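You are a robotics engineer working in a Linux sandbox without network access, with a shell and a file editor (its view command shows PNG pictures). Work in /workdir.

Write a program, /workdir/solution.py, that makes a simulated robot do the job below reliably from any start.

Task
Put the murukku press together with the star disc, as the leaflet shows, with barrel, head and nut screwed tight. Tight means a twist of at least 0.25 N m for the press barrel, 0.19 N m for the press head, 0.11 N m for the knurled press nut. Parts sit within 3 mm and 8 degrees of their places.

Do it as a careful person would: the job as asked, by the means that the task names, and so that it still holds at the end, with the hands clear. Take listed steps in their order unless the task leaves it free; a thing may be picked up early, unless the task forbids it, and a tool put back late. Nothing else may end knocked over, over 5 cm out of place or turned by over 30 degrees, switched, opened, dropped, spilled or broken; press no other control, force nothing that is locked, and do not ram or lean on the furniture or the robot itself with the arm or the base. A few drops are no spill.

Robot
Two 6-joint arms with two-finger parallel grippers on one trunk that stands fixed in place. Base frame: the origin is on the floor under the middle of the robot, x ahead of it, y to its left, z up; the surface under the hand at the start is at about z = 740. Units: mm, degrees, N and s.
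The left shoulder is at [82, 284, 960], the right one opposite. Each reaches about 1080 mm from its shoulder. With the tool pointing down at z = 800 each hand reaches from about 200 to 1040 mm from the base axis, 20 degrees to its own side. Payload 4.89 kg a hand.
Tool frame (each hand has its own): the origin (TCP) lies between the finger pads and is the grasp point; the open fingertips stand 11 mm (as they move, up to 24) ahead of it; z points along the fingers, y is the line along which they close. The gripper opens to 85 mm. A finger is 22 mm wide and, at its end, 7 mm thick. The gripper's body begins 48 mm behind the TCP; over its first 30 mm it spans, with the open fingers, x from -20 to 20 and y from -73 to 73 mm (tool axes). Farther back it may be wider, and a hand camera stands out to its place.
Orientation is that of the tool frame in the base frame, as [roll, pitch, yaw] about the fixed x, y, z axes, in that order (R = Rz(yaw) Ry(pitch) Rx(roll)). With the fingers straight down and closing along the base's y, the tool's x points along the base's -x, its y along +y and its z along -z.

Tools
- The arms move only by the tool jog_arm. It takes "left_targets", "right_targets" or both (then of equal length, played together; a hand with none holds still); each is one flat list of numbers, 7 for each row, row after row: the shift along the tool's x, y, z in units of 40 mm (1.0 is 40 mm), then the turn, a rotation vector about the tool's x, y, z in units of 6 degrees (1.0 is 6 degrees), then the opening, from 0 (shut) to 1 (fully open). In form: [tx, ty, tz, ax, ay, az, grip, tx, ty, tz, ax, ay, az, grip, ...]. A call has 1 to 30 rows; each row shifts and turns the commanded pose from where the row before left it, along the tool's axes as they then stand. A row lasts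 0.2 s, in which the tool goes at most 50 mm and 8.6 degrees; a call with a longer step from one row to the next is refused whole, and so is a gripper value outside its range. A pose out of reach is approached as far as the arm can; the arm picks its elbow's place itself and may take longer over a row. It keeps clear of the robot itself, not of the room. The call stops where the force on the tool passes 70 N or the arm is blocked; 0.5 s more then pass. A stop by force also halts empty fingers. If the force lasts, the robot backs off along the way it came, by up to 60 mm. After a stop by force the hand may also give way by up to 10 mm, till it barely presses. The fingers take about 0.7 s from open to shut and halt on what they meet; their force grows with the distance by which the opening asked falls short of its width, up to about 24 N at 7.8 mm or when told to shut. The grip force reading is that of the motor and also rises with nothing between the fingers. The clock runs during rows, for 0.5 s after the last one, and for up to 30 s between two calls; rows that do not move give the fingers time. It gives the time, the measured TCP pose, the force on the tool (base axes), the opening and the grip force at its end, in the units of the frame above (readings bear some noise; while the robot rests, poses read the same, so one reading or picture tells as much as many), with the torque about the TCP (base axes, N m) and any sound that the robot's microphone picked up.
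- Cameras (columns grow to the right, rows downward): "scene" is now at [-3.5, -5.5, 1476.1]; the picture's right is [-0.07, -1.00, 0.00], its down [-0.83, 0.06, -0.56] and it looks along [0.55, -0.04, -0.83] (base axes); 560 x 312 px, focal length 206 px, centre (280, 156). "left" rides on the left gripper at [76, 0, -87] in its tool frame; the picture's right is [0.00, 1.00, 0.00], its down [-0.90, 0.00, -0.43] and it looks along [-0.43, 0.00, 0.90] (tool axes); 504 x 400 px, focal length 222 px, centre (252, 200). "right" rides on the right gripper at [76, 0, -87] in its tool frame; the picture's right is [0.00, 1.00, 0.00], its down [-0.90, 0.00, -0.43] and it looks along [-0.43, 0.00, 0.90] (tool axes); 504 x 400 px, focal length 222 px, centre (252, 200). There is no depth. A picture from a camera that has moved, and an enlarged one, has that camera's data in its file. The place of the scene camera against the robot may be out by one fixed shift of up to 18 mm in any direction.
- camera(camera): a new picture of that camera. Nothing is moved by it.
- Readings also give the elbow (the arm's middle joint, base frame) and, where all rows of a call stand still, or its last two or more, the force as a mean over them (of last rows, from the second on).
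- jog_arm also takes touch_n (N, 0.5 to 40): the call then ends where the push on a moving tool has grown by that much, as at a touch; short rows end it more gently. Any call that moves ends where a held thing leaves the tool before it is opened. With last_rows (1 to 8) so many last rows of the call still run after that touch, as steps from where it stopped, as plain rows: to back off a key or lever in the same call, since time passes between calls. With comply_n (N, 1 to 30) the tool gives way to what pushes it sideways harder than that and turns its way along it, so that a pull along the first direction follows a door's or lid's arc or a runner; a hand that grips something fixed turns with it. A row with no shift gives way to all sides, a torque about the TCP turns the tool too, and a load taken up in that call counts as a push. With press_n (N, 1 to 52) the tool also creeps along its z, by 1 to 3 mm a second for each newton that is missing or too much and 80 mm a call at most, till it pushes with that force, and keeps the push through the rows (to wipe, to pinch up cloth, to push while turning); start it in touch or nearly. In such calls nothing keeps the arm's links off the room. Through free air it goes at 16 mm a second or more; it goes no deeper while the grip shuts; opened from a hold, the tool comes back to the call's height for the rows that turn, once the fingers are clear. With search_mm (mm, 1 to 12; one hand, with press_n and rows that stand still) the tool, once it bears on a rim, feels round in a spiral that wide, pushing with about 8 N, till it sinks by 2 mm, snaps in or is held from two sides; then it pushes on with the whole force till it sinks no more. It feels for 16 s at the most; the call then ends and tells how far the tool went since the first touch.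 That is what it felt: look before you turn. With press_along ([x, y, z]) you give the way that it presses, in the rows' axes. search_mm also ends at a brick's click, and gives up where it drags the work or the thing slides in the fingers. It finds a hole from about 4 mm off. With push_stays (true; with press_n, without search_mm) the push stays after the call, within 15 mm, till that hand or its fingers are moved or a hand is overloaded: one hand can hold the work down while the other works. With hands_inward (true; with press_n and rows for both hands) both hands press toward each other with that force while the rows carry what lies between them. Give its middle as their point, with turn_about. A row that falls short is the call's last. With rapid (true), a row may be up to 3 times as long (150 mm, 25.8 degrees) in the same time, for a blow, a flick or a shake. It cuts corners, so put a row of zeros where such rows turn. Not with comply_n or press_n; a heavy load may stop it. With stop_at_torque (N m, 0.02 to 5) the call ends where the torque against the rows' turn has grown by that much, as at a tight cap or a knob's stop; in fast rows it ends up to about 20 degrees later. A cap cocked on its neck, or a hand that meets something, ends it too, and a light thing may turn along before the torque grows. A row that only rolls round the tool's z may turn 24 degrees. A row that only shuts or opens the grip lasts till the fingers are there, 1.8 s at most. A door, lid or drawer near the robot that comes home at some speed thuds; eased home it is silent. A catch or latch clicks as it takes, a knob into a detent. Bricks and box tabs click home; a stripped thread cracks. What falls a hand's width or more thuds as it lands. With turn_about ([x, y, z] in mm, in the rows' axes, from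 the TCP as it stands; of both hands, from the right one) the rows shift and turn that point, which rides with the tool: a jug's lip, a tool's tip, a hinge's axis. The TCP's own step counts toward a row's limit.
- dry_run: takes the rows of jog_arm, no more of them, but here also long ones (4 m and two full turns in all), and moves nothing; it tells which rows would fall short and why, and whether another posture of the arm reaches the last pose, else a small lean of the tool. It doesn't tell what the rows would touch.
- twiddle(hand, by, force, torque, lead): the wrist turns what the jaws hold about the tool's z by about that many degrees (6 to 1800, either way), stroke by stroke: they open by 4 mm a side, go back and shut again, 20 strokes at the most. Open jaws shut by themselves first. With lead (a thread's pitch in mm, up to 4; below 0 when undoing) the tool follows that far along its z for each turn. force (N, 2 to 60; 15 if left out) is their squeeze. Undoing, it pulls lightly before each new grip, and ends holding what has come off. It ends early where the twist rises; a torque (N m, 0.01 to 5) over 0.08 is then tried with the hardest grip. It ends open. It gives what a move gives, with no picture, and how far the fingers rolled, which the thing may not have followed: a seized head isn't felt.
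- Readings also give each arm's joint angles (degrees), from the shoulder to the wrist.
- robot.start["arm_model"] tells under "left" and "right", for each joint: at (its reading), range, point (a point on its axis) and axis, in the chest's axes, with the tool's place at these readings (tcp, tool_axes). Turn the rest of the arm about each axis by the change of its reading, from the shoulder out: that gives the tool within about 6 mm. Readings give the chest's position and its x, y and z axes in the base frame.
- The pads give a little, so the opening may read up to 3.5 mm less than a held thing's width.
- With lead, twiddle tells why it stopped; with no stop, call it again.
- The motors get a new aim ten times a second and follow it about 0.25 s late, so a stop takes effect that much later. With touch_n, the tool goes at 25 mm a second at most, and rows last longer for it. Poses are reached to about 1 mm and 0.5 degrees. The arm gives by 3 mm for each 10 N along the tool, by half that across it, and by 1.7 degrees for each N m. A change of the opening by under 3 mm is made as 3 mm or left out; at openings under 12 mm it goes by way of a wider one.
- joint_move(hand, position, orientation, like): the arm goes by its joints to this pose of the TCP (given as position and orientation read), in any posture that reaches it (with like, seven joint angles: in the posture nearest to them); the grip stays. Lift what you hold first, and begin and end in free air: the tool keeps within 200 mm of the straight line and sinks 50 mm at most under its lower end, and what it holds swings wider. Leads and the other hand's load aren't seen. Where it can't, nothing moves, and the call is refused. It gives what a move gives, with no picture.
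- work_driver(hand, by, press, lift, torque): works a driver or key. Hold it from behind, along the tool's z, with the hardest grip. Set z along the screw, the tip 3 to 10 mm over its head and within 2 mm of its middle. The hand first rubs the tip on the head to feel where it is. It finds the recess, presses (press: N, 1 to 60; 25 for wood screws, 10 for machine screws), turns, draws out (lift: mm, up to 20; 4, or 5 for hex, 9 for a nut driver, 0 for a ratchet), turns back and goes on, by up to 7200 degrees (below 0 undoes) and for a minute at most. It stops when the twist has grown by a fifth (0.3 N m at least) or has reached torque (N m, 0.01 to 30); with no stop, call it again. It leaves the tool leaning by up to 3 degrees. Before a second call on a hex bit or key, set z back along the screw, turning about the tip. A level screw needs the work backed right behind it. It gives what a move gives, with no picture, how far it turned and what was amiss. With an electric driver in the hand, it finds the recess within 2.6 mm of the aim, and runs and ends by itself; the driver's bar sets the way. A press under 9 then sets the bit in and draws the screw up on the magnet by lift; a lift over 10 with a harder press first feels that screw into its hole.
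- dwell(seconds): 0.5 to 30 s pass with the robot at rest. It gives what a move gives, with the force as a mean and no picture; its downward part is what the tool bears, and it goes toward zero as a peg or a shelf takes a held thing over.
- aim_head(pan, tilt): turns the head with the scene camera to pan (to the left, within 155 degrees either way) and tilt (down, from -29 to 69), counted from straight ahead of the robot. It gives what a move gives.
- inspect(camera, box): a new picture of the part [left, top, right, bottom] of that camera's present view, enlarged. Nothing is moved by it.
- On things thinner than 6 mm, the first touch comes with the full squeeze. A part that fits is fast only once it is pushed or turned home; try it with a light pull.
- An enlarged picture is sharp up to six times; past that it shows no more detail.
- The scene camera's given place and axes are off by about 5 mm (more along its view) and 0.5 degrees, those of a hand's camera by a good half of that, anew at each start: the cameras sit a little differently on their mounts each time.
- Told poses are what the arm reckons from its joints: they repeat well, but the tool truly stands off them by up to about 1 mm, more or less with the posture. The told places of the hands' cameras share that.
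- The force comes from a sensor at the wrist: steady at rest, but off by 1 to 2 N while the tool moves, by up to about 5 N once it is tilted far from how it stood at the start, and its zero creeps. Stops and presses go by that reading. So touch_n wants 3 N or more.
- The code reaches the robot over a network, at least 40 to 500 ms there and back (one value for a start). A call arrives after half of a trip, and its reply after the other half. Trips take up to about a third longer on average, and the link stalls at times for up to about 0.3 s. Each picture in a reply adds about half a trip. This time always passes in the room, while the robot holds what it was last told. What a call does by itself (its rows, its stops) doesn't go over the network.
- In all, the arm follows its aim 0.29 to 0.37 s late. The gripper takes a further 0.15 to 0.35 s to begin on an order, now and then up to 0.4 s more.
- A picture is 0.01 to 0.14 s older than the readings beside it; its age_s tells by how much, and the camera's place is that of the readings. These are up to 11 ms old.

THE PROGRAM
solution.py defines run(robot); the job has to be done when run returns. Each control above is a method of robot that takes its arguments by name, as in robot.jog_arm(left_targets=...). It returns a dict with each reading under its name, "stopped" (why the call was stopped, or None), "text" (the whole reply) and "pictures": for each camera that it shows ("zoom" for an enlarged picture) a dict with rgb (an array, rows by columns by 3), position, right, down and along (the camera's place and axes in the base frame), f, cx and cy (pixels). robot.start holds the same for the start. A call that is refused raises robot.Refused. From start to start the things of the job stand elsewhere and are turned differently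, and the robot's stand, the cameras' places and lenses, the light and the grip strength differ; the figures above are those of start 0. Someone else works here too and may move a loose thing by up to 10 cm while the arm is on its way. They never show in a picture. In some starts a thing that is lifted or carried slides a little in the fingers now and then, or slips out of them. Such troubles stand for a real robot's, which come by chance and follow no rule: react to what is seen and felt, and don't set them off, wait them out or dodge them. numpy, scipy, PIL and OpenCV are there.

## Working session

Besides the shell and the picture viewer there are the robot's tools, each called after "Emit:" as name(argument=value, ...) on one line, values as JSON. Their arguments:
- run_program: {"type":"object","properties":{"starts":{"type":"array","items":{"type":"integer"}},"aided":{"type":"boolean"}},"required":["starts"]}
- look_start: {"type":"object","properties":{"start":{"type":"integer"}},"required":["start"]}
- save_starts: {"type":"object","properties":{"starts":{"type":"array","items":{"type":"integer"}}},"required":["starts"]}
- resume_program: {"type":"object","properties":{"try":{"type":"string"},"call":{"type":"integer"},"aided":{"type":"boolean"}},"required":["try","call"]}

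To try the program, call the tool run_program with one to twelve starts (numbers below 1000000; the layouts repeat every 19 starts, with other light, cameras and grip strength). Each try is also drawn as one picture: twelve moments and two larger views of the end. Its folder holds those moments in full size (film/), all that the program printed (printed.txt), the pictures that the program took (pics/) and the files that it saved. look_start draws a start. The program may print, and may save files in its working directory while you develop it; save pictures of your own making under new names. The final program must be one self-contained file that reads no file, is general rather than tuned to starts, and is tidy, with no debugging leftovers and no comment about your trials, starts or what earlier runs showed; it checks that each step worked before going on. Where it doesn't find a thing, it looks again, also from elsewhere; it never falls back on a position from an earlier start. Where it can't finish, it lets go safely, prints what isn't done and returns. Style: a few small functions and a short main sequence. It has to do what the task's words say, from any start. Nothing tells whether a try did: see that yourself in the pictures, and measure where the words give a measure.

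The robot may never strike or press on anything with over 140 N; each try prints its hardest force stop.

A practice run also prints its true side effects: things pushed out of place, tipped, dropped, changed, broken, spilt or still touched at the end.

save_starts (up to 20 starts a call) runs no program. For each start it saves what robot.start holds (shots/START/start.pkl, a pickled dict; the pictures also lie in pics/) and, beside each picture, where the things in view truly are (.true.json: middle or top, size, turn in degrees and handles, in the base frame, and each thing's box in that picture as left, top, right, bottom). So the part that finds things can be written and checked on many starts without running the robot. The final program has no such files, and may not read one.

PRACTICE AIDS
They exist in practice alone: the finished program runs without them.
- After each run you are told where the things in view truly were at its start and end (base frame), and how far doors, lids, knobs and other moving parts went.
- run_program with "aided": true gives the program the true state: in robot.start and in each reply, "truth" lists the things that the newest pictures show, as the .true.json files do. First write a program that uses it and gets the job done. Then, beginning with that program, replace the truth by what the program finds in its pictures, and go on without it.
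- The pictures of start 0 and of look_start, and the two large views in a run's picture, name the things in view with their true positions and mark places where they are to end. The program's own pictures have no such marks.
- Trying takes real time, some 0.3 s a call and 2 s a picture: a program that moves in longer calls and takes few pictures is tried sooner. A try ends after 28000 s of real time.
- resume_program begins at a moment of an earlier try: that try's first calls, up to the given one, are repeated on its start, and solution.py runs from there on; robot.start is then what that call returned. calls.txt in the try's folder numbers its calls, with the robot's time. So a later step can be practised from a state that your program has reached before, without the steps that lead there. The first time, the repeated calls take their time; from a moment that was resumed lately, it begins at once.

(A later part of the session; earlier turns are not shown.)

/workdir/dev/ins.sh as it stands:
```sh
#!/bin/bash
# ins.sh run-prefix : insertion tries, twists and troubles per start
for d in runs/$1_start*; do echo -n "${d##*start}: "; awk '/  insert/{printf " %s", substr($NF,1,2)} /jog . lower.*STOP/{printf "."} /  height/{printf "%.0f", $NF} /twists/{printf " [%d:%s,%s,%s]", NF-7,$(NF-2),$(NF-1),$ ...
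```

Emit:
run_program(starts=[37,38,39,40,41,42,43,44], aided=true)

```text
start 37: the program ran to its end; ended at 1293 s after 858 calls; force stops 0; side effects: none; picture: runs/047_start37/film.png
truly, at the start (base frame, mm): press ring middle [418.0, -41.0, 749.0], turned 106.0 degrees; star disc middle [345.0, 285.0, 758.0], turned 90.0 degrees; press piston middle [459.0, 135.0, 760.0], turned 74.0 degrees; press crank middle [433.0, -314.0, 767.0], turned -39.0 degrees; press washer middle [435.0, 235.0, 757.0], turned 90.0 degrees; crank grip middle [565.0, -281.0, 762.0], turned -127.0 degrees; press barrel middle [452.0, 293.0, 772.0], turned -24.0 degrees; press head middle [496.0, 371.0, 765.0], turned -71.0 degrees; knurled press nut middle [524.0, -273.0, 757.0], turned 141.0 degrees; murukku press leaflet middle [756.0, 207.0, 873.0], turned -91.0 degrees; press disc board middle [430.0, 285.0, 748.0], turned -90.0 degrees; towel middle [698.0, -164.0, 763.0], its own corners [[757.0, -182.0, 741.0], [728.0, -259.0, 741.0], [728.0, -248.0, 750.0], [732.0, -48.0, 741.0]], 23% lying open; ribbon disc middle [345.0, 375.0, 758.0], turned 90.0 degrees; sieve disc middle [345.0, 195.0, 758.0], turned 90.0 degrees; press crank board middle [454.0, -329.0, 744.0], turned -93.0 degrees
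truly, at the end (base frame, mm): press ring middle [479.0, 32.0, 749.0], turned -110.0 degrees; press piston middle [479.0, 31.0, 761.0], turned 146.0 degrees; press crank middle [483.0, 9.0, 909.0], turned -81.0 degrees; press washer middle [480.0, 33.0, 903.0], turned 147.0 degrees; crank grip middle [487.0, -19.0, 916.0], turned -127.0 degrees; press barrel middle [479.0, 32.0, 791.0], turned -93.0 degrees; press head middle [479.0, 32.0, 869.0], turned 138.0 degrees; knurled press nut middle [479.0, 32.0, 914.0], turned 27.0 degrees; press crank board middle [454.0, -329.0, 744.0], turned -93.0 degrees; press disc board middle [430.0, 285.0, 748.0], turned -90.0 degrees; ribbon disc middle [345.0, 375.0, 758.0], turned 90.0 degrees; sieve disc middle [345.0, 195.0, 758.0], turned 90.0 degrees; towel middle [698.0, -164.0, 763.0], its own corners [[757.0, -182.0, 741.0], [728.0, -259.0, 741.0], [728.0, -248.0, 750.0], [732.0, -48.0, 741.0]], 23% lying open; murukku press leaflet middle [756.0, 207.0, 873.0], turned -91.0 degrees
set_ring (ring): the ring has been moved
Done.

start 38: the program ran to its end; ended at 1195 s after 878 calls; force stops 0; side effects: none; picture: runs/047_start38/film.png
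truly, at the start (base frame, mm): press ring middle [532.0, -63.0, 749.0], turned -107.0 degrees; star disc middle [395.0, 285.0, 758.0], turned 90.0 degrees; press piston middle [522.0, 185.0, 763.0], turned -77.0 degrees; press crank middle [353.0, -382.0, 759.0], turned 23.0 degrees; press washer middle [485.0, 235.0, 757.0], turned 90.0 degrees; crank grip middle [309.0, -326.0, 754.0], turned -150.0 degrees; press barrel middle [604.0, 335.0, 772.0], turned -165.0 degrees; press head middle [485.0, 361.0, 765.0], turned -136.0 degrees; knurled press nut middle [595.0, -342.0, 757.0], turned 47.0 degrees; murukku press leaflet middle [789.0, 207.0, 873.0], turned -95.0 degrees; press disc board middle [480.0, 285.0, 748.0], turned -90.0 degrees; sieve disc middle [395.0, 195.0, 758.0], turned 90.0 degrees; ribbon disc middle [395.0, 375.0, 758.0], turned 90.0 degrees; press crank board middle [484.0, -299.0, 744.0], turned -93.0 degrees; towel middle [748.0, -164.0, 763.0], its own corners [[807.0, -182.0, 741.0], [778.0, -259.0, 741.0], [778.0, -248.0, 750.0], [782.0, -48.0, 741.0]], 23% lying open
truly, at the end (base frame, mm): press ring middle [527.0, 33.0, 749.0], turned -152.0 degrees; press piston middle [526.0, 32.0, 761.0], turned 68.0 degrees; press crank middle [526.0, 9.0, 909.0], turned -92.0 degrees; press washer middle [527.0, 33.0, 903.0], turned 123.0 degrees; crank grip middle [525.0, -19.0, 916.0], turned -151.0 degrees; press barrel middle [527.0, 33.0, 791.0], turned -69.0 degrees; press head middle [527.0, 33.0, 869.0], turned -54.0 degrees; knurled press nut middle [527.0, 33.0, 913.0], turned -63.0 degrees; press crank board middle [484.0, -299.0, 744.0], turned -93.0 degrees; press disc board middle [480.0, 285.0, 748.0], turned -90.0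 degrees; ribbon disc middle [395.0, 375.0, 758.0], turned 90.0 degrees; sieve disc middle [395.0, 195.0, 758.0], turned 90.0 degrees; towel middle [748.0, -164.0, 763.0], its own corners [[807.0, -182.0, 741.0], [778.0, -259.0, 741.0], [778.0, -248.0, 750.0], [782.0, -48.0, 741.0]], 23% lying open; murukku press leaflet middle [789.0, 207.0, 873.0], turned -95.0 degrees
Done.

start 39: the program ran to its end; ended at 1510 s after 864 calls; force stops 0; side effects: none; picture: runs/047_start39/film.png
truly, at the start (base frame, mm): press ring middle [389.0, 6.0, 749.0], turned -58.0 degrees; star disc middle [299.0, 239.0, 758.0], turned 88.0 degrees; press piston middle [507.0, 131.0, 763.0], turned 26.0 degrees; press crank middle [367.0, -385.0, 767.0], turned -43.0 degrees; crank grip middle [541.0, -384.0, 762.0], turned -49.0 degrees; press barrel middle [500.0, 207.0, 772.0], turned -111.0 degrees; press head middle [375.0, 292.0, 765.0], turned 113.0 degrees; knurled press nut middle [455.0, -377.0, 757.0], turned 95.0 degrees; murukku press leaflet middle [751.0, 145.0, 873.0], turned -86.0 degrees; towel middle [698.0, -214.0, 763.0], its own corners [[757.0, -232.0, 741.0], [728.0, -309.0, 741.0], [728.0, -298.0, 750.0], [732.0, -98.0, 741.0]], 23% lying open; press disc board middle [384.0, 236.0, 748.0], turned -92.0 degrees; press crank board middle [412.0, -368.0, 744.0], turned -109.0 degrees; ribbon disc middle [302.0, 329.0, 758.0], turned 88.0 degrees; sieve disc middle [296.0, 149.0, 758.0], turned 88.0 degrees
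truly, at the end (base frame, mm): press ring middle [431.0, -14.0, 749.0], turned -72.0 degrees; press piston middle [430.0, -14.0, 761.0], turned -164.0 degrees; press crank middle [440.0, -36.0, 909.0], turned -68.0 degrees; crank grip middle [450.0, -62.0, 916.0], turned -48.0 degrees; press barrel middle [431.0, -14.0, 791.0], turned 45.0 degrees; press head middle [431.0, -14.0, 869.0], turned -119.0 degrees; knurled press nut middle [431.0, -14.0, 913.0], turned -25.0 degrees; press crank board middle [412.0, -368.0, 744.0], turned -109.0 degrees; press disc board middle [384.0, 236.0, 748.0], turned -92.0 degrees; ribbon disc middle [302.0, 329.0, 758.0], turned 88.0 degrees; sieve disc middle [296.0, 149.0, 758.0], turned 88.0 degrees; towel middle [698.0, -214.0, 763.0], its own corners [[757.0, -232.0, 741.0], [728.0, -309.0, 741.0], [728.0, -298.0, 750.0], [732.0, -98.0, 741.0]], 23% lying open; murukku press leaflet middle [751.0, 145.0, 873.0], turned -86.0 degrees
Done.

start 40: the program ran to its end; ended at 1005 s after 703 calls; force stops 0; side effects: none; picture: runs/047_start40/film.png
truly, at the start (base frame, mm): press ring middle [678.0, 42.0, 749.0], turned -92.0 degrees; star disc middle [590.0, 293.0, 758.0], turned 89.0 degrees; press piston middle [832.0, 175.0, 761.0], turned 91.0 degrees; press crank middle [712.0, -311.0, 767.0], turned 124.0 degrees; press washer middle [679.0, 241.0, 757.0], turned 89.0 degrees; crank grip middle [529.0, -321.0, 762.0], turned -76.0 degrees; press barrel middle [769.0, 300.0, 772.0], turned -34.0 degrees; press head middle [687.0, 341.0, 765.0], turned -41.0 degrees; knurled press nut middle [625.0, -342.0, 757.0], turned 163.0 degrees; sieve disc middle [588.0, 203.0, 758.0],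 turned 89.0 degrees; press disc board middle [675.0, 291.0, 748.0], turned -91.0 degrees; ribbon disc middle [593.0, 383.0, 758.0], turned 89.0 degrees; press crank board middle [673.0, -319.0, 744.0], turned -106.0 degrees; murukku press leaflet middle [968.0, 188.0, 873.0], turned -90.0 degrees
truly, at the end (base frame, mm): press ring middle [722.0, 46.0, 749.0], turned 22.0 degrees; star disc middle [722.0, 46.0, 745.0], turned -156.0 degrees; press piston middle [722.0, 47.0, 761.0], turned 32.0 degrees; press crank middle [729.0, 20.0, 907.0], turned -75.0 degrees; press washer middle [722.0, 46.0, 909.0], turned 88.0 degrees; crank grip middle [529.0, -321.0, 762.0], turned -76.0 degrees; press barrel middle [722.0, 46.0, 791.0], turned -80.0 degrees; press head middle [722.0, 46.0, 869.0], turned 103.0 degrees; knurled press nut middle [625.0, -342.0, 757.0], turned 163.0 degrees; ribbon disc middle [593.0, 383.0, 758.0], turned 89.0 degrees; sieve disc middle [588.0, 203.0, 758.0], turned 89.0 degrees; press disc board middle [675.0, 291.0, 748.0], turned -91.0 degrees; press crank board middle [673.0, -319.0, 744.0], turned -106.0 degrees
fit_part (washer): the washer does not sit in its place
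fit_part (washer): the washer is not where it was seen
fit_part (washer): the washer is nowhere to be seen
fit_part (washer): the washer is nowhere to be seen
fit_part (washer): the washer is nowhere to be seen
Not done: fit_part (washer), fit_part (nut), screw (nut), fit_part (grip)

start 41: the program ran to its end; ended at 1255 s after 928 calls; force stops 0; side effects: none; picture: runs/047_start41/film.png
truly, at the start (base frame, mm): press ring middle [479.0, -92.0, 749.0], turned 150.0 degrees; star disc middle [345.0, 185.0, 758.0], turned 90.0 degrees; press piston middle [428.0, 32.0, 760.0], turned 134.0 degrees; press crank middle [373.0, -492.0, 759.0], turned 26.0 degrees; press washer middle [435.0, 135.0, 757.0], turned 90.0 degrees; crank grip middle [435.0, -480.0, 754.0], turned 106.0 degrees; press barrel middle [522.0, 244.0, 772.0], turned 136.0 degrees; press head middle [243.0, 66.0, 761.0], turned 99.0 degrees; knurled press nut middle [468.0, -353.0, 757.0], turned -82.0 degrees; murukku press leaflet middle [731.0, 146.0, 873.0], turned -98.0 degrees; press disc board middle [430.0, 185.0, 748.0], turned -90.0 degrees; sieve disc middle [345.0, 95.0, 758.0], turned 90.0 degrees; ribbon disc middle [345.0, 275.0, 758.0], turned 90.0 degrees; towel middle [698.0, -264.0, 763.0], its own corners [[757.0, -282.0, 741.0], [728.0, -359.0, 741.0], [728.0, -348.0, 750.0], [732.0, -148.0, 741.0]], 23% lying open; press crank board middle [409.0, -369.0, 744.0], turned -95.0 degrees
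truly, at the end (base frame, mm): press ring middle [472.0, -62.0, 749.0], turned 29.0 degrees; press piston middle [472.0, -63.0, 761.0], turned -37.0 degrees; press crank middle [474.0, -86.0, 909.0], turned -86.0 degrees; press washer middle [473.0, -62.0, 903.0], turned 167.0 degrees; crank grip middle [477.0, -113.0, 916.0], turned 107.0 degrees; press barrel middle [472.0, -62.0, 791.0], turned -32.0 degrees; press head middle [472.0, -62.0, 869.0], turned 159.0 degrees; knurled press nut middle [472.0, -62.0, 914.0], turned 162.0 degrees; press crank board middle [409.0, -369.0, 744.0], turned -95.0 degrees; press disc board middle [430.0, 185.0, 748.0], turned -90.0 degrees; ribbon disc middle [345.0, 275.0, 758.0], turned 90.0 degrees; sieve disc middle [345.0, 95.0, 758.0], turned 90.0 degrees; towel middle [698.0, -264.0, 763.0], its own corners [[757.0, -282.0, 741.0], [728.0, -359.0, 741.0], [728.0, -348.0, 750.0], [732.0, -148.0, 741.0]], 23% lying open; murukku press leaflet middle [731.0, 146.0, 873.0], turned -98.0 degrees
set_ring (ring): the ring is not where it was put
Done.

start 42: the program ran to its end; ended at 1011 s after 749 calls; force stops 0; side effects: none; picture: runs/047_start42/film.png
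truly, at the start (base frame, mm): press ring middle [507.0, 4.0, 749.0], turned -122.0 degrees; star disc middle [374.0, 288.0, 758.0], turned 95.0 degrees; press piston middle [443.0, 198.0, 763.0], turned -169.0 degrees; press crank middle [402.0, -248.0, 767.0], turned 60.0 degrees; press washer middle [468.0, 245.0, 757.0], turned 95.0 degrees; crank grip middle [599.0, -299.0, 762.0], turned -172.0 degrees; press barrel middle [547.0, 311.0, 772.0], turned 42.0 degrees; press head middle [463.0, 364.0, 765.0], turned 59.0 degrees; murukku press leaflet middle [758.0, 232.0, 873.0], turned -93.0 degrees; press crank board middle [459.0, -294.0, 744.0], turned -80.0 degrees; press disc board middle [459.0, 295.0, 748.0], turned -85.0 degrees; towel middle [748.0, -164.0, 763.0], its own corners [[807.0, -182.0, 741.0], [778.0, -259.0, 741.0], [778.0, -248.0, 750.0], [782.0, -48.0, 741.0]], 23% lying open; ribbon disc middle [367.0, 377.0, 758.0], turned 95.0 degrees; sieve disc middle [382.0, 198.0, 758.0], turned 95.0 degrees
truly, at the end (base frame, mm): press ring middle [506.0, 39.0, 749.0], turned -86.0 degrees; press piston middle [506.0, 39.0, 761.0], turned 66.0 degrees; press crank middle [509.0, 16.0, 909.0], turned -83.0 degrees; press washer middle [506.0, 40.0, 903.0], turned 111.0 degrees; crank grip middle [512.0, -12.0, 916.0], turned -173.0 degrees; press barrel middle [506.0, 39.0, 791.0], turned 169.0 degrees; press head middle [506.0, 39.0, 869.0], turned 18.0 degrees; knurled press nut middle [506.0, 39.0, 913.0], turned -179.0 degrees; press crank board middle [459.0, -294.0, 744.0], turned -80.0 degrees; press disc board middle [459.0, 295.0, 748.0], turned -85.0 degrees; ribbon disc middle [367.0, 377.0, 758.0], turned 95.0 degrees; sieve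 disc middle [382.0, 198.0, 758.0], turned 95.0 degrees; murukku press leaflet middle [758.0, 232.0, 873.0], turned -93.0 degrees; towel middle [748.0, -164.0, 763.0], its own corners [[807.0, -182.0, 741.0], [778.0, -259.0, 741.0], [778.0, -248.0, 750.0], [782.0, -48.0, 741.0]], 23% lying open
Done.

start 43: the program ran to its end; ended at 1171 s after 735 calls; force stops 0; side effects: none; picture: runs/047_start43/film.png
truly, at the start (base frame, mm): press ring middle [566.0, -28.0, 749.0], turned -78.0 degrees; star disc middle [477.0, 287.0, 758.0], turned 92.0 degrees; press piston middle [620.0, 226.0, 763.0], turned 92.0 degrees; press crank middle [568.0, -276.0, 767.0], turned -38.0 degrees; press washer middle [569.0, 240.0, 757.0], turned 92.0 degrees; crank grip middle [698.0, -296.0, 762.0], turned 166.0 degrees; press barrel middle [641.0, 296.0, 772.0], turned -77.0 degrees; press head middle [674.0, 373.0, 765.0], turned -65.0 degrees; press disc board middle [562.0, 290.0, 748.0], turned -88.0 degrees; ribbon disc middle [474.0, 377.0, 758.0], turned 92.0 degrees; sieve disc middle [480.0, 197.0, 758.0], turned 92.0 degrees; press crank board middle [574.0, -288.0, 744.0], turned -98.0 degrees; towel middle [848.0, -164.0, 763.0], its own corners [[907.0, -182.0, 741.0], [878.0, -259.0, 741.0], [878.0, -248.0, 750.0], [882.0, -48.0, 741.0]], 23% lying open; murukku press leaflet middle [854.0, 223.0, 873.0], turned -86.0 degrees
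truly, at the end (base frame, mm): press ring middle [613.0, 38.0, 749.0], turned -96.0 degrees; star disc middle [613.0, 37.0, 745.0], turned 72.0 degrees; press piston middle [613.0, 38.0, 761.0], turned -95.0 degrees; press crank middle [618.0, 15.0, 909.0], turned -79.0 degrees; press washer middle [613.0, 39.0, 903.0], turned -94.0 degrees; crank grip middle [623.0, -12.0, 916.0], turned 170.0 degrees; press barrel middle [613.0, 38.0, 791.0], turned 55.0 degrees; press head middle [613.0, 38.0, 869.0], turned -37.0 degrees; knurled press nut middle [613.0, 38.0, 914.0], turned -75.0 degrees; ribbon disc middle [474.0, 377.0, 758.0], turned 92.0 degrees; press crank board middle [574.0, -288.0, 744.0], turned -98.0 degrees; press disc board middle [562.0, 290.0, 748.0], turned -88.0 degrees; sieve disc middle [480.0, 197.0, 758.0], turned 92.0 degrees; murukku press leaflet middle [854.0, 223.0, 873.0], turned -86.0 degrees; towel middle [848.0, -164.0, 763.0], its own corners [[907.0, -182.0, 741.0], [878.0, -259.0, 741.0], [878.0, -248.0, 750.0], [882.0, -48.0, 741.0]], 23% lying open
Done.

start 44: the program ran to its end; ended at 1323 s after 889 calls; force stops 0; side effects: none; picture: runs/047_start44/film.png
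truly, at the start (base frame, mm): press ring middle [463.0, -30.0, 749.0], turned -88.0 degrees; star disc middle [358.0, 232.0, 758.0], turned 92.0 degrees; press piston middle [519.0, 162.0, 763.0], turned -67.0 degrees; press crank middle [499.0, -443.0, 759.0], turned 110.0 degrees; press washer middle [450.0, 186.0, 757.0], turned 92.0 degrees; crank grip middle [287.0, -292.0, 762.0], turned 13.0 degrees; press barrel middle [541.0, 261.0, 772.0], turned -95.0 degrees; press head middle [441.0, 251.0, 765.0], turned -110.0 degrees; knurled press nut middle [497.0, -281.0, 757.0], turned 83.0 degrees; murukku press leaflet middle [745.0, 170.0, 873.0], turned -87.0 degrees; towel middle [698.0, -214.0, 763.0], its own corners [[757.0, -232.0, 741.0], [728.0, -309.0, 741.0], [728.0, -298.0, 750.0], [732.0, -98.0, 741.0]], 23% lying open; press crank board middle [435.0, -284.0, 744.0], turned -75.0 degrees; press disc board middle [443.0, 236.0, 748.0], turned -88.0 degrees; ribbon disc middle [355.0, 322.0, 758.0], turned 92.0 degrees; sieve disc middle [362.0, 142.0, 758.0], turned 92.0 degrees
truly, at the end (base frame, mm): press ring middle [487.0, -18.0, 749.0], turned -5.0 degrees; press piston middle [487.0, -17.0, 761.0], turned 45.0 degrees; press crank middle [492.0, -41.0, 909.0], turned -79.0 degrees; crank grip middle [498.0, -69.0, 916.0], turned 14.0 degrees; press barrel middle [487.0, -18.0, 791.0], turned 65.0 degrees; press head middle [487.0, -18.0, 869.0], turned -68.0 degrees; knurled press nut middle [487.0, -18.0, 913.0], turned -29.0 degrees; press crank board middle [435.0, -284.0, 744.0], turned -75.0 degrees; press disc board middle [443.0, 236.0, 748.0], turned -88.0 degrees; ribbon disc middle [355.0, 322.0, 758.0], turned 92.0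 degrees; sieve disc middle [362.0, 142.0, 758.0], turned 92.0 degrees; towel middle [698.0, -214.0, 763.0], its own corners [[757.0, -232.0, 741.0], [728.0, -309.0, 741.0], [728.0, -298.0, 750.0], [732.0, -98.0, 741.0]], 23% lying open; murukku press leaflet middle [745.0, 170.0, 873.0], turned -87.0 degrees
fit_part (head): the head slipped out of the fingers
Done.
```

```bash
cd /workdir; dev/ins.sh 047; sed -n '/STEP 7/,$p' runs/047_start40/log.txt | cut -c1-200 | grep -v update | head -70
```

```text
37:  ! di.23 ba8 FLIP ba.12 [2:0.03,0.03,0.02] [-1:twists,0.48,0.66] pi71 he.89 [2:-0.26,-0.21,-0.23] [4:-0.56,-0.54,-0.59] cr.152 wa...168 nu..170 [1:0.00,-0.01,-0.01] [0:0.17,0.20,0.26] gr.162 !
       [  66 #42]    MOVED press ring [418.0, -41.0, 749.0] -> [466.0, -66.0, 749.0] tilt 0
       [ 169 #125]    MOVED press barrel [452.0, 293.0, 772.0] -> [463.0, 284.0, 772.0] tilt 90
       [ 672 #463]    MOVED press head [429.0, -54.0, 793.0] -> [402.0, -41.0, 785.0] tilt 0
    > set_ring (ring): the ring has been moved
    > Done.
38:  di.24 ba.8 FLIP ba.13 [2:0.00,0.00,0.00] [0:0.33,0.38,0.44] pi71 he.89 [2:-0.33,-0.35,-0.35] [13:-0.53,-0.69,-0.75] cr.152 wa...166 nu...170 [1:0.01,-0.00,-0.00] [5:0.14,0.15,0.19] gr.163 !
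       [ 132 #101]    MOVED press barrel [604.0, 335.0, 772.0] -> [592.0, 327.0, 772.0] tilt 90
       [ 133 #102]    MOVED press barrel [592.0, 327.0, 772.0] -> [588.0, 324.0, 772.0] tilt 90
       [ 592 #458]    MOVED press head [474.0, -53.0, 793.0] -> [457.0, -45.0, 785.0] tilt 0
    > Done.
39:  di.24 ba8 FLIP ba.12 [2:-0.01,0.00,-0.01] [1:0.26,0.40,0.57] pi72 he.89 [2:0.08,0.12,0.12] [5:-0.29,-0.21,-0.11] cr.162 wa..171 nu..170 [1:-0.03,-0.03,-0.02] [3:0.09,0.14,0.14] gr.163 !
       [ 775 #456]    MOVED press head [529.0, -13.0, 793.0] -> [532.0, 12.0, 785.0] tilt 0
       [1029 #581]    MOVED press crank [367.0, -385.0, 767.0] -> [339.0, -334.0, 767.0] tilt 0
    > Done.
40:  di.23 ba.12 [2:-0.01,-0.02,-0.02] [0:0.41,0.55,0.48] pi74 he.89 [2:0.35,0.37,0.36] [0:0.01,-0.01,-0.06] cr.162 wa..169 ! ! ! ! ! !
       [ 155 #101]    MOVED press barrel [769.0, 300.0, 772.0] -> [766.0, 293.0, 772.0] tilt 90
       [ 157 #102]    MOVED press barrel [766.0, 293.0, 772.0] -> [761.0, 283.0, 772.0] tilt 90
       [ 536 #341]    MOVED press head [672.0, -42.0, 793.0] -> [647.0, -28.0, 785.0] tilt 0
       [ 733 #455]    MOVED press crank [712.0, -311.0, 767.0] -> [769.0, -335.0, 767.0] tilt 0
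    > fit_part (washer): the washer does not sit in its place
    > fit_part (washer): the washer is not where it was seen
    > fit_part (washer): the washer is nowhere to be seen
    > fit_part (washer): the washer is nowhere to be seen
    > fit_part (washer): the washer is nowhere to be seen
    > Not done: fit_part (washer), fit_part (nut), screw (nut), fit_part (grip)
41:  ! di.24 ba8 FLIP ba....12 [2:-0.01,-0.00,-0.01] [0:0.31,0.43,0.51] pi71 he.90 [2:0.29,0.29,0.20] [4:-0.07,-0.08,-0.16] cr.151 wa...168 nu..172 [1:-0.01,-0.01,-0.01] [1:0.12,0.16,0.21] gr.162 !
       [ 679 #530]    MOVED press head [420.0, -148.0, 793.0] -> [394.0, -133.0, 785.0] tilt 0
    > set_ring (ring): the ring is not where it was put
    > Done.
42:  di.24 ba.13 [2:0.01,0.01,0.00] [0:0.33,0.45,0.53] pi71 he.88 [2:0.26,0.20,0.29] [6:-0.09,-0.10,-0.11] cr.160 wa....171 nu..170 [2:-0.01,0.00,-0.01] [2:0.14,0.15,0.14] gr.162 !
       [ 134 #101]    MOVED press barrel [547.0, 311.0, 772.0] -> [548.0, 299.0, 772.0] tilt 90
       [ 136 #102]    MOVED press barrel [548.0, 299.0, 772.0] -> [549.0, 292.0, 772.0] tilt 90
       [ 462 #345]    MOVED press head [457.0, -46.0, 793.0] -> [437.0, -29.0, 785.0] tilt 0
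    > Done.
43:  di.24 ba.13 [2:-0.00,0.02,0.01] [0:0.35,0.34,0.46] pi72 he.89 [2:-0.01,0.06,0.04] [5:-0.27,-0.27,-0.41] cr.151 wa..167 nu..170 [1:-0.02,-0.02,-0.02] [0:0.10,0.13,0.16] gr.162 !
       [ 154 #101]    MOVED press barrel [641.0, 296.0, 772.0] -> [635.0, 288.0, 772.0] tilt 90
       [ 156 #102]    MOVED press barrel [635.0, 288.0, 772.0] -> [630.0, 281.0, 772.0] tilt 90
       [ 532 #342]    MOVED press head [565.0, -47.0, 793.0] -> [530.0, -26.0, 785.0] tilt 0
    > Done.
44:  di.25 ba9 FLIP ba.12 [2:0.02,0.02,0.02] [1:0.39,0.50,0.65] pi71 ! he.88 [2:-0.12,-0.17,-0.12] [7:-0.45,-0.34,-1.04] cr.151 wa..168 nu..170 [1:0.04,0.03,0.04] [4:0.20,0.21,0.25] gr.162 !
       [ 152 #104]    MOVED press barrel [540.0, 259.0, 772.0] -> [527.0, 249.0, 772.0] tilt 90
       [ 695 #490]    MOVED press head [437.0, -104.0, 793.0] -> [417.0, -98.0, 785.0] tilt 0
    > fit_part (head): the head slipped out of the fingers
    > Done.
[ 728 #452] STEP 7 fit_part crank cpu 108
[ 728 #452]   pick right crank
[ 733 #455]    MOVED press crank [712.0, -311.0, 767.0] -> [769.0, -335.0, 767.0] tilt 0
[ 742 #468]    search67 look crank 0.58 [ 767.9 -334.2  768.5] est-true [-1.1  0.8  1.5] tilt 0.4/0
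[ 742 #472]    choose [ 780.  -355.4  776.2] az -60 lean 0
[ 752 #475]    fit68 pick crank sup 0.66 shift [ 0.5  0.  -1. ] turn 0.3 est-true [-0.6  0.8  0.5] tilt 0.3/0
[ 752 #475]    fit69 pick crank sup 0.69 shift [ 0.4 -0.3  0.5] turn 0.5 est-true [-0.2  0.5  1.1] tilt 0.4/0
[ 759 #478]      grip r [ 780.4 -355.3  774.8] op 22.1 f 35.7 F [ 0.5 -1.1  0.1]
[ 761 #479]   insert right crank
[ 761 #481]    choose [722.3  45.6 916. ] az 105 lean -0
[ 770 #484]    fit70 sight_part crank sup 0.59 shift [ 0.5 -0.6 -0.2] turn 1.7 est-true [-0.  -0.2  1.7] tilt 1.9/5
[ 770 #485]    fit71 sight_press press sup 0.55 shift [ 0.2  0.3 -0. ] turn 0.0 est-true [0.4 0. ]
[ 772 #487]    fit72 sight_part crank sup 0.61 shift [-0.1  0.3 -0.1] turn 2.2 est-true [ 0.6 -0.2  2.1] tilt 2.1/3
[ 772 #488]    fit73 sight_press press sup 0.54 shift [-0.   0.1 -0. ] turn 0.0 est-true [0.5 0.1]
[ 780 #491]      jog r lower 3 [722.3  46.1 926.8] F [0.9 0.8 0. ] Tz -0.01 op 22.1 q7 102 STOP row 18 (right hand): the force on the tool changed by as mu 
[ 780 #491]    height 162.2
[ 782 #492]      let go r [722.3  46.1 926.8] op 34.6
[ 783 #493]   sits right crank
[ 789 #498]    fit74 sight_press press sup 0.54 shift [-0.6 -0.3 -0. ] turn 0.0 est-true [-0.  -0.2]
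[ 792 #501]    fit75 sight_press press sup 0.51 shift [ 0.2 -0.1  0. ] turn 0.0 est-true [ 0.1 -0.3]
[ 792 #502]    fit76 sits crank sup 0.41 shift [ 0.6 -0.2 -0.3] turn 5.3 est-true [-1.9  1.9  0.6] tilt 4.0/16
[ 792 #502]   truth he [ 0.  0. 84.] t0 cr [  9.  -26.  149.2] t16
[ 792 #502] STEP 8 fit_part washer cpu 114
[ 797 #504]   pick left washer
[ 804 #513]    search77 look washer 0.73 [678.7 240.2 758.5] est-true [-0.3 -0.8  1.5] tilt 1.4/0
[ 804 #517]    choose [678.7 240.2 775.4] az 180 lean 0
[ 809 #520]    fit78 pick washer sup 0.75 shift [ 0.   0.1 -0.1] turn 0.5 est-true [-0.2 -0.7  1.4] tilt 0.5/0
[ 809 #520]    fit79 pick washer sup 0.67 shift [ 0.   0.1 -0.1] turn 0.0 est-true [-0.2 -0.6  1.3] tilt 0.6/0
[ 816 #523]      grip l [679.6 240.5 776.2] op 17.9 f 35.8 F [ 0.7  0.  -0.3]
[ 818 #524]   insert left washer
[ 818 #526]    choose [722.8  45.7 926.5] az 180 lean -0
[ 821 #528]    fit80 sight_part washer sup 0.64 shift [-0.   0.2  0.1] turn 0.6 est-true [-0.5 -0.6  1.2] tilt 0.8/1
[ 821 #529]    fit81 sight_press press sup 0.53 shift [-0.2  0.1 -0.1] turn 0.0 est-true [-0.1 -0.2]
[ 826 #532]      jog l lower 3 [722.7  50.2 934.6] F [-0.4 -0.1  0.5] Tz 0.02 op 17.9 q7 19 STOP row 5 (left hand): the force on the tool changed by as much 
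[ 828 #534]    fit82 sight_part washer sup 0.60 shift [ 0.9 -0.3  0.3] turn 1.1 est-true [0.2 0.1 0.2] tilt 1.3/0
[ 828 #535]    fit83 sight_press press sup 0.53 shift [ 0.  -0.  -0.1] turn 0.0 est-true [-0.  -0.2]
[ 834 #538]      jog l lower 3 [722.5  46.5 929.4] F [0.8 0.5 0.5] Tz 0.03 op 17.9 q7 19 STOP row 11 (left hand): the force on the tool changed by as muc 
[ 834 #538]    height 169.1
[ 835 #539]      let go l [722.5  46.5 929.4] op 29.4
[ 837 #540]   sits left washer
[ 841 #545]    fit84 sight_press press sup 0.51 shift [ 0.   0.1 -0.1] turn 0.0 est-true [ 0.  -0.2]
[ 844 #548]    fit85 sight_press press sup 0.51 shift [-0.2 -0.1  0.1] turn 0.0 est-true [-0.2 -0.2]
[ 844 #549]    fit86 sits washer sup 0.55 shift [0.1 0.6 5.1] turn 3.8 est-true [-0.   0.5 -0.2] tilt 3.8/15
[ 844 #549]   sits left washer
[ 847 #553]    fit87 sight_press press sup 0.52 shift [-0. -0.  0.] turn 0.0 est-true [-0.2 -0.2]
[ 850 #556]    fit88 sight_press press sup 0.52 shift [-0.   0.  -0.1] turn 0.1 est-true [-0.1 -0.2]
[ 850 #557]    fit89 sits washer sup 0.58 shift [0.2 0.4 4.9] turn 7.0 est-true [ 0.1  0.3 -0.4] tilt 7.0/15
[ 850 #557] !!! fit_part (washer): the washer does not sit in its place
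[ 855 #563]    search90 find_press press 0.24 [722.2  45.9 826.4] 
[ 855 #563]   pick left washer
[ 861 #571]    search91 look washer 0.00 
[ 867 #579]    search92 look washer 0.00 
[ 873 #587]    search93 look washer 0.00 
[ 873 #587] !!! fit_part (washer): the washer is not where it was seen
[ 880 #593]    search94 find_press press 0.27 [722.   45.7 826.4] 
[ 880 #593]   survey
[ 902 #617]   survey
[ 930 #641] !!! fit_part (washer): the washer is nowhere to be seen
[ 941 #647]    search95 find_press press 0.24 [722.3  45.8 825.8] 
[ 941 #647]   survey
[ 963 #671] !!! fit_part (washer): the washer is nowhere to be seen
[ 975 #677]    search96 find_press press 0.24 [722.1  45.7 827.1] 
[ 975 #677]   survey
[ 996 #701] !!! fit_part (washer): the washer is nowhere to be seen
[ 996 #701]   truth he [ 0.  0. 84.] t0 cr [  7.  -26.  148.2] t15
[ 996 #701] STEP 99 withdraw ring cpu 147
[1005 #703]   truth he [ 0.  0. 84.] t0 cr [  7.  -26.  148.2] t15
[1005 #703] !!! Not done: fit_part (washer), fit_part (nut), screw (nut), fit_part (grip)
```

```bash
cd /workdir && for d in runs/047_start* runs/043_start*; do echo $d; sed -n '/STEP 6/,/STEP 7/p' $d/log.txt | grep "twists\|run_in.*STOP" | cut -c1-200; done
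```

```text
runs/047_start37
[ 838 #555]      twists -0.23 -0.25 -0.26 -0.21 -0.23
[ 850 #563]      twists -0.43 -0.47 -0.49 -0.50 -0.56 -0.54 -0.59
runs/047_start38
[ 765 #554]      twists -0.28 -0.31 -0.33 -0.35 -0.35
[ 785 #571]      twists -0.33 -0.43 -0.52 -0.49 -0.60 -0.57 -0.58 -0.61 -0.59 -0.61 -0.66 -0.62 -0.48 -0.53 -0.69 -0.75
runs/047_start39
[ 984 #552]      twists 0.16 0.17 0.08 0.12 0.12
[ 998 #561]      twists -0.02 -0.08 -0.07 -0.19 -0.05 -0.29 -0.21 -0.11
runs/047_start40
[ 702 #434]      twists 0.34 0.37 0.35 0.37 0.36
[ 707 #438]      twists 0.01 -0.01 -0.06
runs/047_start41
[ 838 #622]      twists 0.27 0.23 0.29 0.29 0.20
[ 847 #630]      twists 0.05 0.03 0.01 -0.06 -0.07 -0.08 -0.16
runs/047_start42
[ 611 #437]      twists 0.23 0.28 0.26 0.20 0.29
[ 622 #447]      twists 0.18 0.14 0.07 0.00 -0.00 -0.03 -0.09 -0.10 -0.11
runs/047_start43
[ 704 #435]      twists 0.05 0.04 -0.01 0.06 0.04
[ 717 #444]      twists -0.24 -0.17 -0.19 -0.25 -0.28 -0.27 -0.27 -0.41
runs/047_start44
[ 868 #583]      twists -0.07 -0.13 -0.12 -0.17 -0.12
[ 881 #594]      twists -0.30 -0.34 -0.37 -0.37 -0.41 -0.46 -0.42 -0.45 -0.34 -1.04
runs/043_start30
[ 764 #558]      twists 0.24 0.24 0.22 0.18 0.21
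[ 773 #566]      twists 0.13 0.04 -0.05 -0.10 -0.12 -0.09 -0.16
runs/043_start31
[ 627 #408]      twists 0.33 0.44 0.43 0.33 0.34
[ 637 #416]      twists 0.33 0.23 0.17 0.17 0.07 0.02 -0.02
runs/043_start32
[ 768 #546]      twists -0.05 0.01 0.00 0.02 -0.02
[ 779 #555]      twists -0.19 -0.28 -0.23 -0.29 -0.22 -0.34 -0.35 -0.37
runs/043_start33
[ 823 #542]      twists -0.17 -0.10 -0.18 -0.16 -0.24
[ 833 #550]      twists -0.39 -0.41 -0.55 -0.45 -0.48 -0.54 -0.53
runs/043_start34
[ 619 #446]      twists 0.12 0.02 0.15 0.05 0.05
[ 628 #454]      twists -0.10 -0.07 -0.09 -0.20 -0.25 -0.26 -0.27
runs/043_start35
[1133 #761]      twists -0.07 -0.12 -0.00 -0.07 -0.11
[1148 #772]      twists -0.16 -0.19 -0.27 -0.30 -0.38 -0.35 -0.38 -0.39 -0.38 -0.83
runs/043_start36
```

```bash
cd /workdir && for d in runs/047_start* runs/043_start*  runs/042_start*; do echo $d; sed -n '/STEP 7/,/STEP 8/p' $d/log.txt | grep "sight_part\|height\|sits crank\|truth\|sight_press" | tail -7 | grep -v sight_press | cut -c1-200; done
```

```text
runs/047_start37
[ 898 #603]    fit91 sight_part crank sup 0.60 shift [-0.2  0.5  0. ] turn 0.4 est-true [0.4 0.2 1.5] tilt 0.4/0
[ 908 #607]    height 152.5
[ 919 #618]    fit95 sits crank sup 0.56 shift [ 0.4 -1.4 -1.3] turn 5.9 est-true [ 0.5 -0.5  0.6] tilt 5.7/8
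[ 919 #618]   truth he [ 0.  0. 84.] t0 cr [  6.  -25.  148.2] t8
runs/047_start38
[ 828 #611]    fit90 sight_part crank sup 0.56 shift [0.4 0.1 0.1] turn 0.1 est-true [-0.1 -1.   1.8] tilt 0.2/1
[ 836 #615]    height 152.3
[ 846 #626]    fit94 sits crank sup 0.57 shift [ 0.6 -1.2 -1. ] turn 3.8 est-true [-0.2 -1.1 -0.1] tilt 3.7/6
[ 846 #626]   truth he [ 0.  0. 84.] t0 cr [  6.  -24.  149.2] t6
runs/047_start39
[1067 #612]    fit88 sight_part crank sup 0.55 shift [ 0.  -0.1  0. ] turn 0.3 est-true [-0.4 -0.5  1.6] tilt 0.2/1
[1076 #616]    height 161.9
[1089 #627]    fit92 sits crank sup 0.44 shift [ 1.1 -0.8  1.3] turn 4.6 est-true [-0.6  2.1  0.1] tilt 3.9/16
[1089 #627]   truth he [ 0.  0. 84.] t0 cr [  8.  -26.  151.2] t16
runs/047_start40
[ 772 #487]    fit72 sight_part crank sup 0.61 shift [-0.1  0.3 -0.1] turn 2.2 est-true [ 0.6 -0.2  2.1] tilt 2.1/3
[ 780 #491]    height 162.2
[ 792 #502]    fit76 sits crank sup 0.41 shift [ 0.6 -0.2 -0.3] turn 5.3 est-true [-1.9  1.9  0.6] tilt 4.0/16
[ 792 #502]   truth he [ 0.  0. 84.] t0 cr [  9.  -26.  149.2] t16
runs/047_start41
[ 896 #671]    fit101 sight_part crank sup 0.58 shift [0.2 0.6 0.1] turn 0.2 est-true [-0.4 -0.8  1.1] tilt 0.4/1
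[ 904 #675]    height 151.1
[ 915 #686]    fit105 sits crank sup 0.58 shift [ 0.2 -1.9 -0.5] turn 6.3 est-true [-0.4 -1.   1.3] tilt 6.3/8
[ 915 #686]   truth he [ 0.  0. 84.] t0 cr [  6.  -24.  148.2] t8
runs/047_start42
[ 666 #487]    fit72 sight_part crank sup 0.57 shift [0.  0.3 0.4] turn 0.3 est-true [ 0.1 -0.9  1.6] tilt 0.2/2
[ 673 #491]    height 160.3
[ 682 #502]    fit76 sits crank sup 0.46 shift [ 0.7 -0.7 -0.6] turn 5.7 est-true [-1.4  1.5  0.3] tilt 3.2/15
[ 682 #502]   truth he [ 0.  0. 84.] t0 cr [  8.  -26.  149.2] t15
runs/047_start43
[ 767 #484]    fit72 sight_part crank sup 0.54 shift [ 0.3 -0.2  0.3] turn 0.3 est-true [ 0.  -0.3  1. ] tilt 0.3/1
[ 776 #488]    height 151.4
[ 787 #499]    fit76 sits crank sup 0.57 shift [ 0.5 -1.8 -0.3] turn 6.0 est-true [ 0.2 -0.5  0.5] tilt 5.9/7
[ 787 #499]   truth he [ 0.  0. 84.] t0 cr [  6.  -24.  149.2] t7
runs/047_start44
[ 937 #635]    fit92 sight_part crank sup 0.63 shift [0.1 0.7 0.2] turn 0.2 est-true [-0.  -0.8  1.4] tilt 0.0/1
[ 946 #639]    height 150.7
[ 957 #650]    fit96 sits crank sup 0.59 shift [-0.2 -1.3 -0.7] turn 4.9 est-true [-0.2 -0.6  1.2] tilt 4.7/7
[ 957 #650]   truth he [ 0.  0. 84.] t0 cr [  6.  -25.  148.2] t7
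runs/043_start30
[ 818 #606]    fit89 sight_part crank sup 0.59 shift [-0.4  0.2  0.4] turn 0.5 est-true [-0.9  0.9  0.5] tilt 0.7/0
[ 825 #610]    height 160.0
[ 835 #621]    fit93 sits crank sup 0.46 shift [-0.5 -1.  -2.1] turn 7.4 est-true [-0.7  3.1 -0.3] tilt 5.5/16
[ 835 #621]   truth he [ 0.  0. 84.] t0 cr [  6.  -27.  148.2] t16
runs/043_start31
[ 686 #459]    fit69 sight_part crank sup 0.54 shift [ 0.2 -0.   0.3] turn 0.4 est-true [-0.1 -1.9  2. ] tilt 0.2/1
[ 693 #463]    height 162.6
[ 704 #474]    fit73 sits crank sup 0.45 shift [-1.1 -0.6  0.1] turn 6.8 est-true [0.7 1.5 0.9] tilt 6.3/15
[ 704 #474]   truth he [ 0.  0. 84.] t0 cr [ -8.  -26.  149.2] t15
runs/043_start32
[ 828 #598]    fit90 sight_part crank sup 0.57 shift [-0.1 -0.7  0.5] turn 0.1 est-true [ 0.4 -0.5  1.2] tilt 0.3/0
[ 836 #602]    height 151.3
[ 846 #613]    fit94 sits crank sup 0.57 shift [ 0.6 -1.7 -0.7] turn 6.1 est-true [-0.1 -0.6  1.1] tilt 6.1/8
[ 846 #613]   truth he [ 0.  0. 84.] t0 cr [  7.  -24.  148.2] t8
runs/043_start33
[ 887 #590]    fit90 sight_part crank sup 0.57 shift [-0.2  0.3  0.4] turn 0.0 est-true [-0.6 -0.5  2.1] tilt 0.1/1
[ 897 #594]    height 151.7
[ 907 #605]    fit94 sits crank sup 0.58 shift [-0.1 -2.  -0.1] turn 5.9 est-true [ 0.3 -0.9  1.8] tilt 5.9/7
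[ 907 #605]   truth he [ 0.  0. 84.] t0 cr [  6.  -24.  148.2] t7
runs/043_start34
[ 669 #494]    fit74 sight_part crank sup 0.56 shift [ 0.2 -0.2  0. ] turn 0.3 est-true [0.3 0.2 1.2] tilt 0.4/1
[ 678 #498]    height 151.7
[ 687 #509]    fit78 sits crank sup 0.55 shift [ 1.1 -0.8 -0.5] turn 3.5 est-true [-0.6  0.5  0.3] tilt 3.5/6
[ 687 #509]   truth he [ 0.  0. 84.] t0 cr [  7.  -25.  149.2] t6
runs/043_start35
[1202 #813]    fit113 sight_part crank sup 0.49 shift [ 0.2  0.2 -0.1] turn 1.5 est-true [0.9 1.9 4. ] tilt 1.7/12
[1209 #817]    height 167.2
[1221 #828]    fit117 sits crank sup 0.48 shift [ 0.4 -1.2 -0.4] turn 6.1 est-true [-0.8  1.4  0.4] tilt 5.5/15
[1221 #828]   truth he [ 0.  0. 84.] t0 cr [  7.  -26.  149.2] t15
runs/043_start36
runs/042_start20
[ 808 #586]    fit87 sight_part crank sup 0.52 shift [-0.2  0.   0.1] turn 0.3 est-true [ 0.6 -1.1  1.1] tilt 0.2/0
[ 817 #590]    height 151.2
[ 827 #601]    fit91 sits crank sup 0.52 shift [ 0.8 -0.9 -0.1] turn 4.5 est-true [ 0.4 -1.4  0.8] tilt 4.4/6
[ 827 #601]   truth he [ 0.  0. 84.] t0 cr [  7.  -24.  149.2] t6
runs/042_start21
[ 658 #483]    fit72 sight_part crank sup 0.61 shift [-0.  -0.1  0.4] turn 0.3 est-true [ 1.6 -0.9  1.2] tilt 0.5/0
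[ 666 #487]    height 151.9
[ 675 #498]    fit76 sits crank sup 0.56 shift [ 1.1 -1.9  0.9] turn 5.7 est-true [-0.  -0.8  2.7] tilt 5.6/7
[ 675 #498]   truth he [ 0.  0. 84.] t0 cr [  7.  -25.  148.2] t7
runs/042_start23
[ 772 #488]    fit72 sight_part crank sup 0.52 shift [0.1 0.4 0. ] turn 0.1 est-true [-0.  -0.9  0.8] tilt 0.3/1
[ 781 #492]    height 151.3
[ 792 #503]    fit76 sits crank sup 0.54 shift [-0.2 -1.3 -0.9] turn 4.8 est-true [-0.1 -1.3  1. ] tilt 4.7/8
[ 792 #503]   truth he [ 0.  0. 84.] t0 cr [  6.  -24.  148.2] t8
runs/042_start25
[ 837 #613]    fit89 sight_part crank sup 0.55 shift [0.1 0.3 0. ] turn 0.2 est-true [ 0.  -0.5  2. ] tilt 0.2/3
[ 846 #617]    height 150.9
[ 856 #628]    fit93 sits crank sup 0.60 shift [ 0.1 -1.4  0.1] turn 4.2 est-true [-0.  -0.4  0.9] tilt 4.1/5
[ 856 #628]   truth he [ 0.  0. 84.] t0 cr [  6.  -24.  149.2] t5
runs/042_start27
runs/042_start28
[ 988 #582]    fit85 sight_part crank sup 0.56 shift [ 0.1  0.3 -0.1] turn 0.2 est-true [-0.3  0.   0. ] tilt 0.2/1
[ 999 #586]    height 150.5
[1012 #597]    fit89 sits crank sup 0.57 shift [ 0.  -1.4 -0.9] turn 5.6 est-true [-0.9 -0.8 -0. ] tilt 5.5/6
[1012 #597]   truth he [ 0.  0. 84.] t0 cr [  7.  -24.  149.2] t6
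runs/042_start29
[ 688 #480]    fit72 sight_part crank sup 0.61 shift [0.1 0.3 0.4] turn 0.6 est-true [-0.9 -0.5  1.3] tilt 0.8/1
[ 697 #484]    height 151.5
[ 707 #495]    fit76 sits crank sup 0.59 shift [ 0.5 -1.2 -0.4] turn 4.7 est-true [-0.9 -0.4  0.4] tilt 4.7/6
[ 707 #495]   truth he [ 0.  0. 84.] t0 cr [  6.  -25.  149.2] t6
```

```bash
cd /workdir && for s in 38 42 43; do sed -n '/STEP 1 /,/insert/p' runs/047_start$s/log.txt | cut -c1-200; done; grep -h "MOVED press barrel" runs/043_start*/log.txt | head -20
```

```text
[ 113 #83] STEP 1 fit_part star disc cpu 50
[ 113 #83]   pick left star disc
[ 121 #91]    update st:2 he:3 ba:9 sp:394,195 sp:525,185 pi:1 cr:5 nu:2 gr:3 wa:2 le:764,209
[ 121 #91]    search9 look star disc 0.75 [394.7 284.8 759. ] est-true [-0.3 -0.2  1. ] tilt 2.2/0
[ 121 #95]    choose [394.7 284.8 773.4] az -180 lean 0
[ 125 #98]    fit10 pick star disc sup 0.65 shift [-0.   0.   0.1] turn 1.3 est-true [-0.3 -0.1  1.1] tilt 1.3/0
[ 125 #98]    fit11 pick star disc sup 0.63 shift [-0.1  0.   0.1] turn 0.2 est-true [-0.4 -0.1  1.2] tilt 1.1/0
[ 132 #101]    MOVED press barrel [604.0, 335.0, 772.0] -> [592.0, 327.0, 772.0] tilt 90
[ 132 #101]      grip l [394.7 285.  773.7] op 47.2 f 24.8 F [-0.1  0.1  0.5]
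[ 133 #102]    MOVED press barrel [592.0, 327.0, 772.0] -> [588.0, 324.0, 772.0] tilt 90
[ 133 #102]   insert left star disc
[ 114 #81] STEP 1 fit_part star disc cpu 49
[ 120 #83]   pick left star disc
[ 123 #91]    update st:1 he:5 ba:9 sp:382,197 sp:367,377 pi:2 cr:3 nu:3 gr:4 wa:7 le:753,229
[ 123 #91]    search9 look star disc 0.61 [374.7 287.5 758.8] est-true [ 0.7 -0.5  0.8] tilt 1.6/0
[ 123 #95]    choose [374.7 287.5 773.2] az -175 lean 0
[ 127 #98]    fit10 pick star disc sup 0.60 shift [-0.   0.1  0.3] turn 0.7 est-true [ 0.7 -0.4  1. ] tilt 0.7/0
[ 127 #98]    fit11 pick star disc sup 0.60 shift [0.1 0.1 0. ] turn 0.2 est-true [ 0.7 -0.3  1.1] tilt 0.6/0
[ 134 #101]    MOVED press barrel [547.0, 311.0, 772.0] -> [548.0, 299.0, 772.0] tilt 90
[ 134 #101]      grip l [374.3 288.2 774.4] op 47.1 f 32.6 F [ 1.  -0.7 -0.1]
[ 136 #102]    MOVED press barrel [548.0, 299.0, 772.0] -> [549.0, 292.0, 772.0] tilt 90
[ 136 #102]   insert left star disc
[ 132 #83] STEP 1 fit_part star disc cpu 50
[ 132 #83]   pick left star disc
[ 141 #91]    update st:3 he:8 ba:5 sp:479,198 sp:473,376 pi:1 cr:7 nu:4 gr:6 wa:2 le:833,221
[ 141 #91]    search9 look star disc 0.74 [476.9 287.7 759.6] est-true [-0.1  0.7  1.6] tilt 1.4/0
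[ 141 #95]    choose [476.9 287.7 774.1] az -178 lean 0
[ 147 #98]    fit10 pick star disc sup 0.66 shift [-0.  0.  0.] turn 0.7 est-true [-0.1  0.8  1.7] tilt 0.7/0
[ 147 #98]    fit11 pick star disc sup 0.62 shift [ 0.   0.1 -0.1] turn 0.2 est-true [-0.1  0.8  1.6] tilt 0.5/0
[ 154 #101]    MOVED press barrel [641.0, 296.0, 772.0] -> [635.0, 288.0, 772.0] tilt 90
[ 154 #101]      grip l [477.1 287.7 774.2] op 47.1 f 28.7 F [ 0.  -0.1  1.1]
[ 156 #102]    MOVED press barrel [635.0, 288.0, 772.0] -> [630.0, 281.0, 772.0] tilt 90
[ 156 #102]   insert left star disc
[ 139 #102]    MOVED press barrel [616.0, 344.0, 772.0] -> [604.0, 330.0, 772.0] tilt 90
[ 332 #272]    MOVED press barrel [563.0, -65.0, 785.0] -> [478.0, 0.0, 786.0] tilt 4
[ 152 #104]    MOVED press barrel [541.0, 252.0, 772.0] -> [526.0, 246.0, 772.0] tilt 90
[ 218 #161]    MOVED press barrel [516.0, -108.0, 788.0] -> [516.0, -99.0, 785.0] tilt 0
[ 181 #144]    MOVED press barrel [669.0, 172.0, 772.0] -> [673.0, 171.0, 772.0] tilt 90
[ 303 #227]    MOVED press barrel [723.0, -67.0, 764.0] -> [718.0, -63.0, 764.0] tilt 90
[ 133 #103]    MOVED press barrel [702.0, 235.0, 772.0] -> [706.0, 229.0, 772.0] tilt 90
[ 134 #104]    MOVED press barrel [706.0, 229.0, 772.0] -> [712.0, 219.0, 772.0] tilt 90
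[ 217 #151]    MOVED press barrel [575.0, 36.0, 788.0] -> [572.0, 42.0, 785.0] tilt 180
[ 483 #353]    MOVED press barrel [573.0, 39.0, 787.0] -> [571.0, 43.0, 785.0] tilt 180
[ 547 #403]    MOVED press barrel [474.0, -64.0, 764.0] -> [471.0, -59.0, 764.0] tilt 90
[ 549 #404]    MOVED press barrel [471.0, -59.0, 764.0] -> [475.0, -65.0, 764.0] tilt 90
[ 274 #202]    MOVED press barrel [601.0, 250.0, 772.0] -> [595.0, 251.0, 772.0] tilt 90
[ 276 #203]    MOVED press barrel [595.0, 251.0, 772.0] -> [583.0, 254.0, 772.0] tilt 90
```

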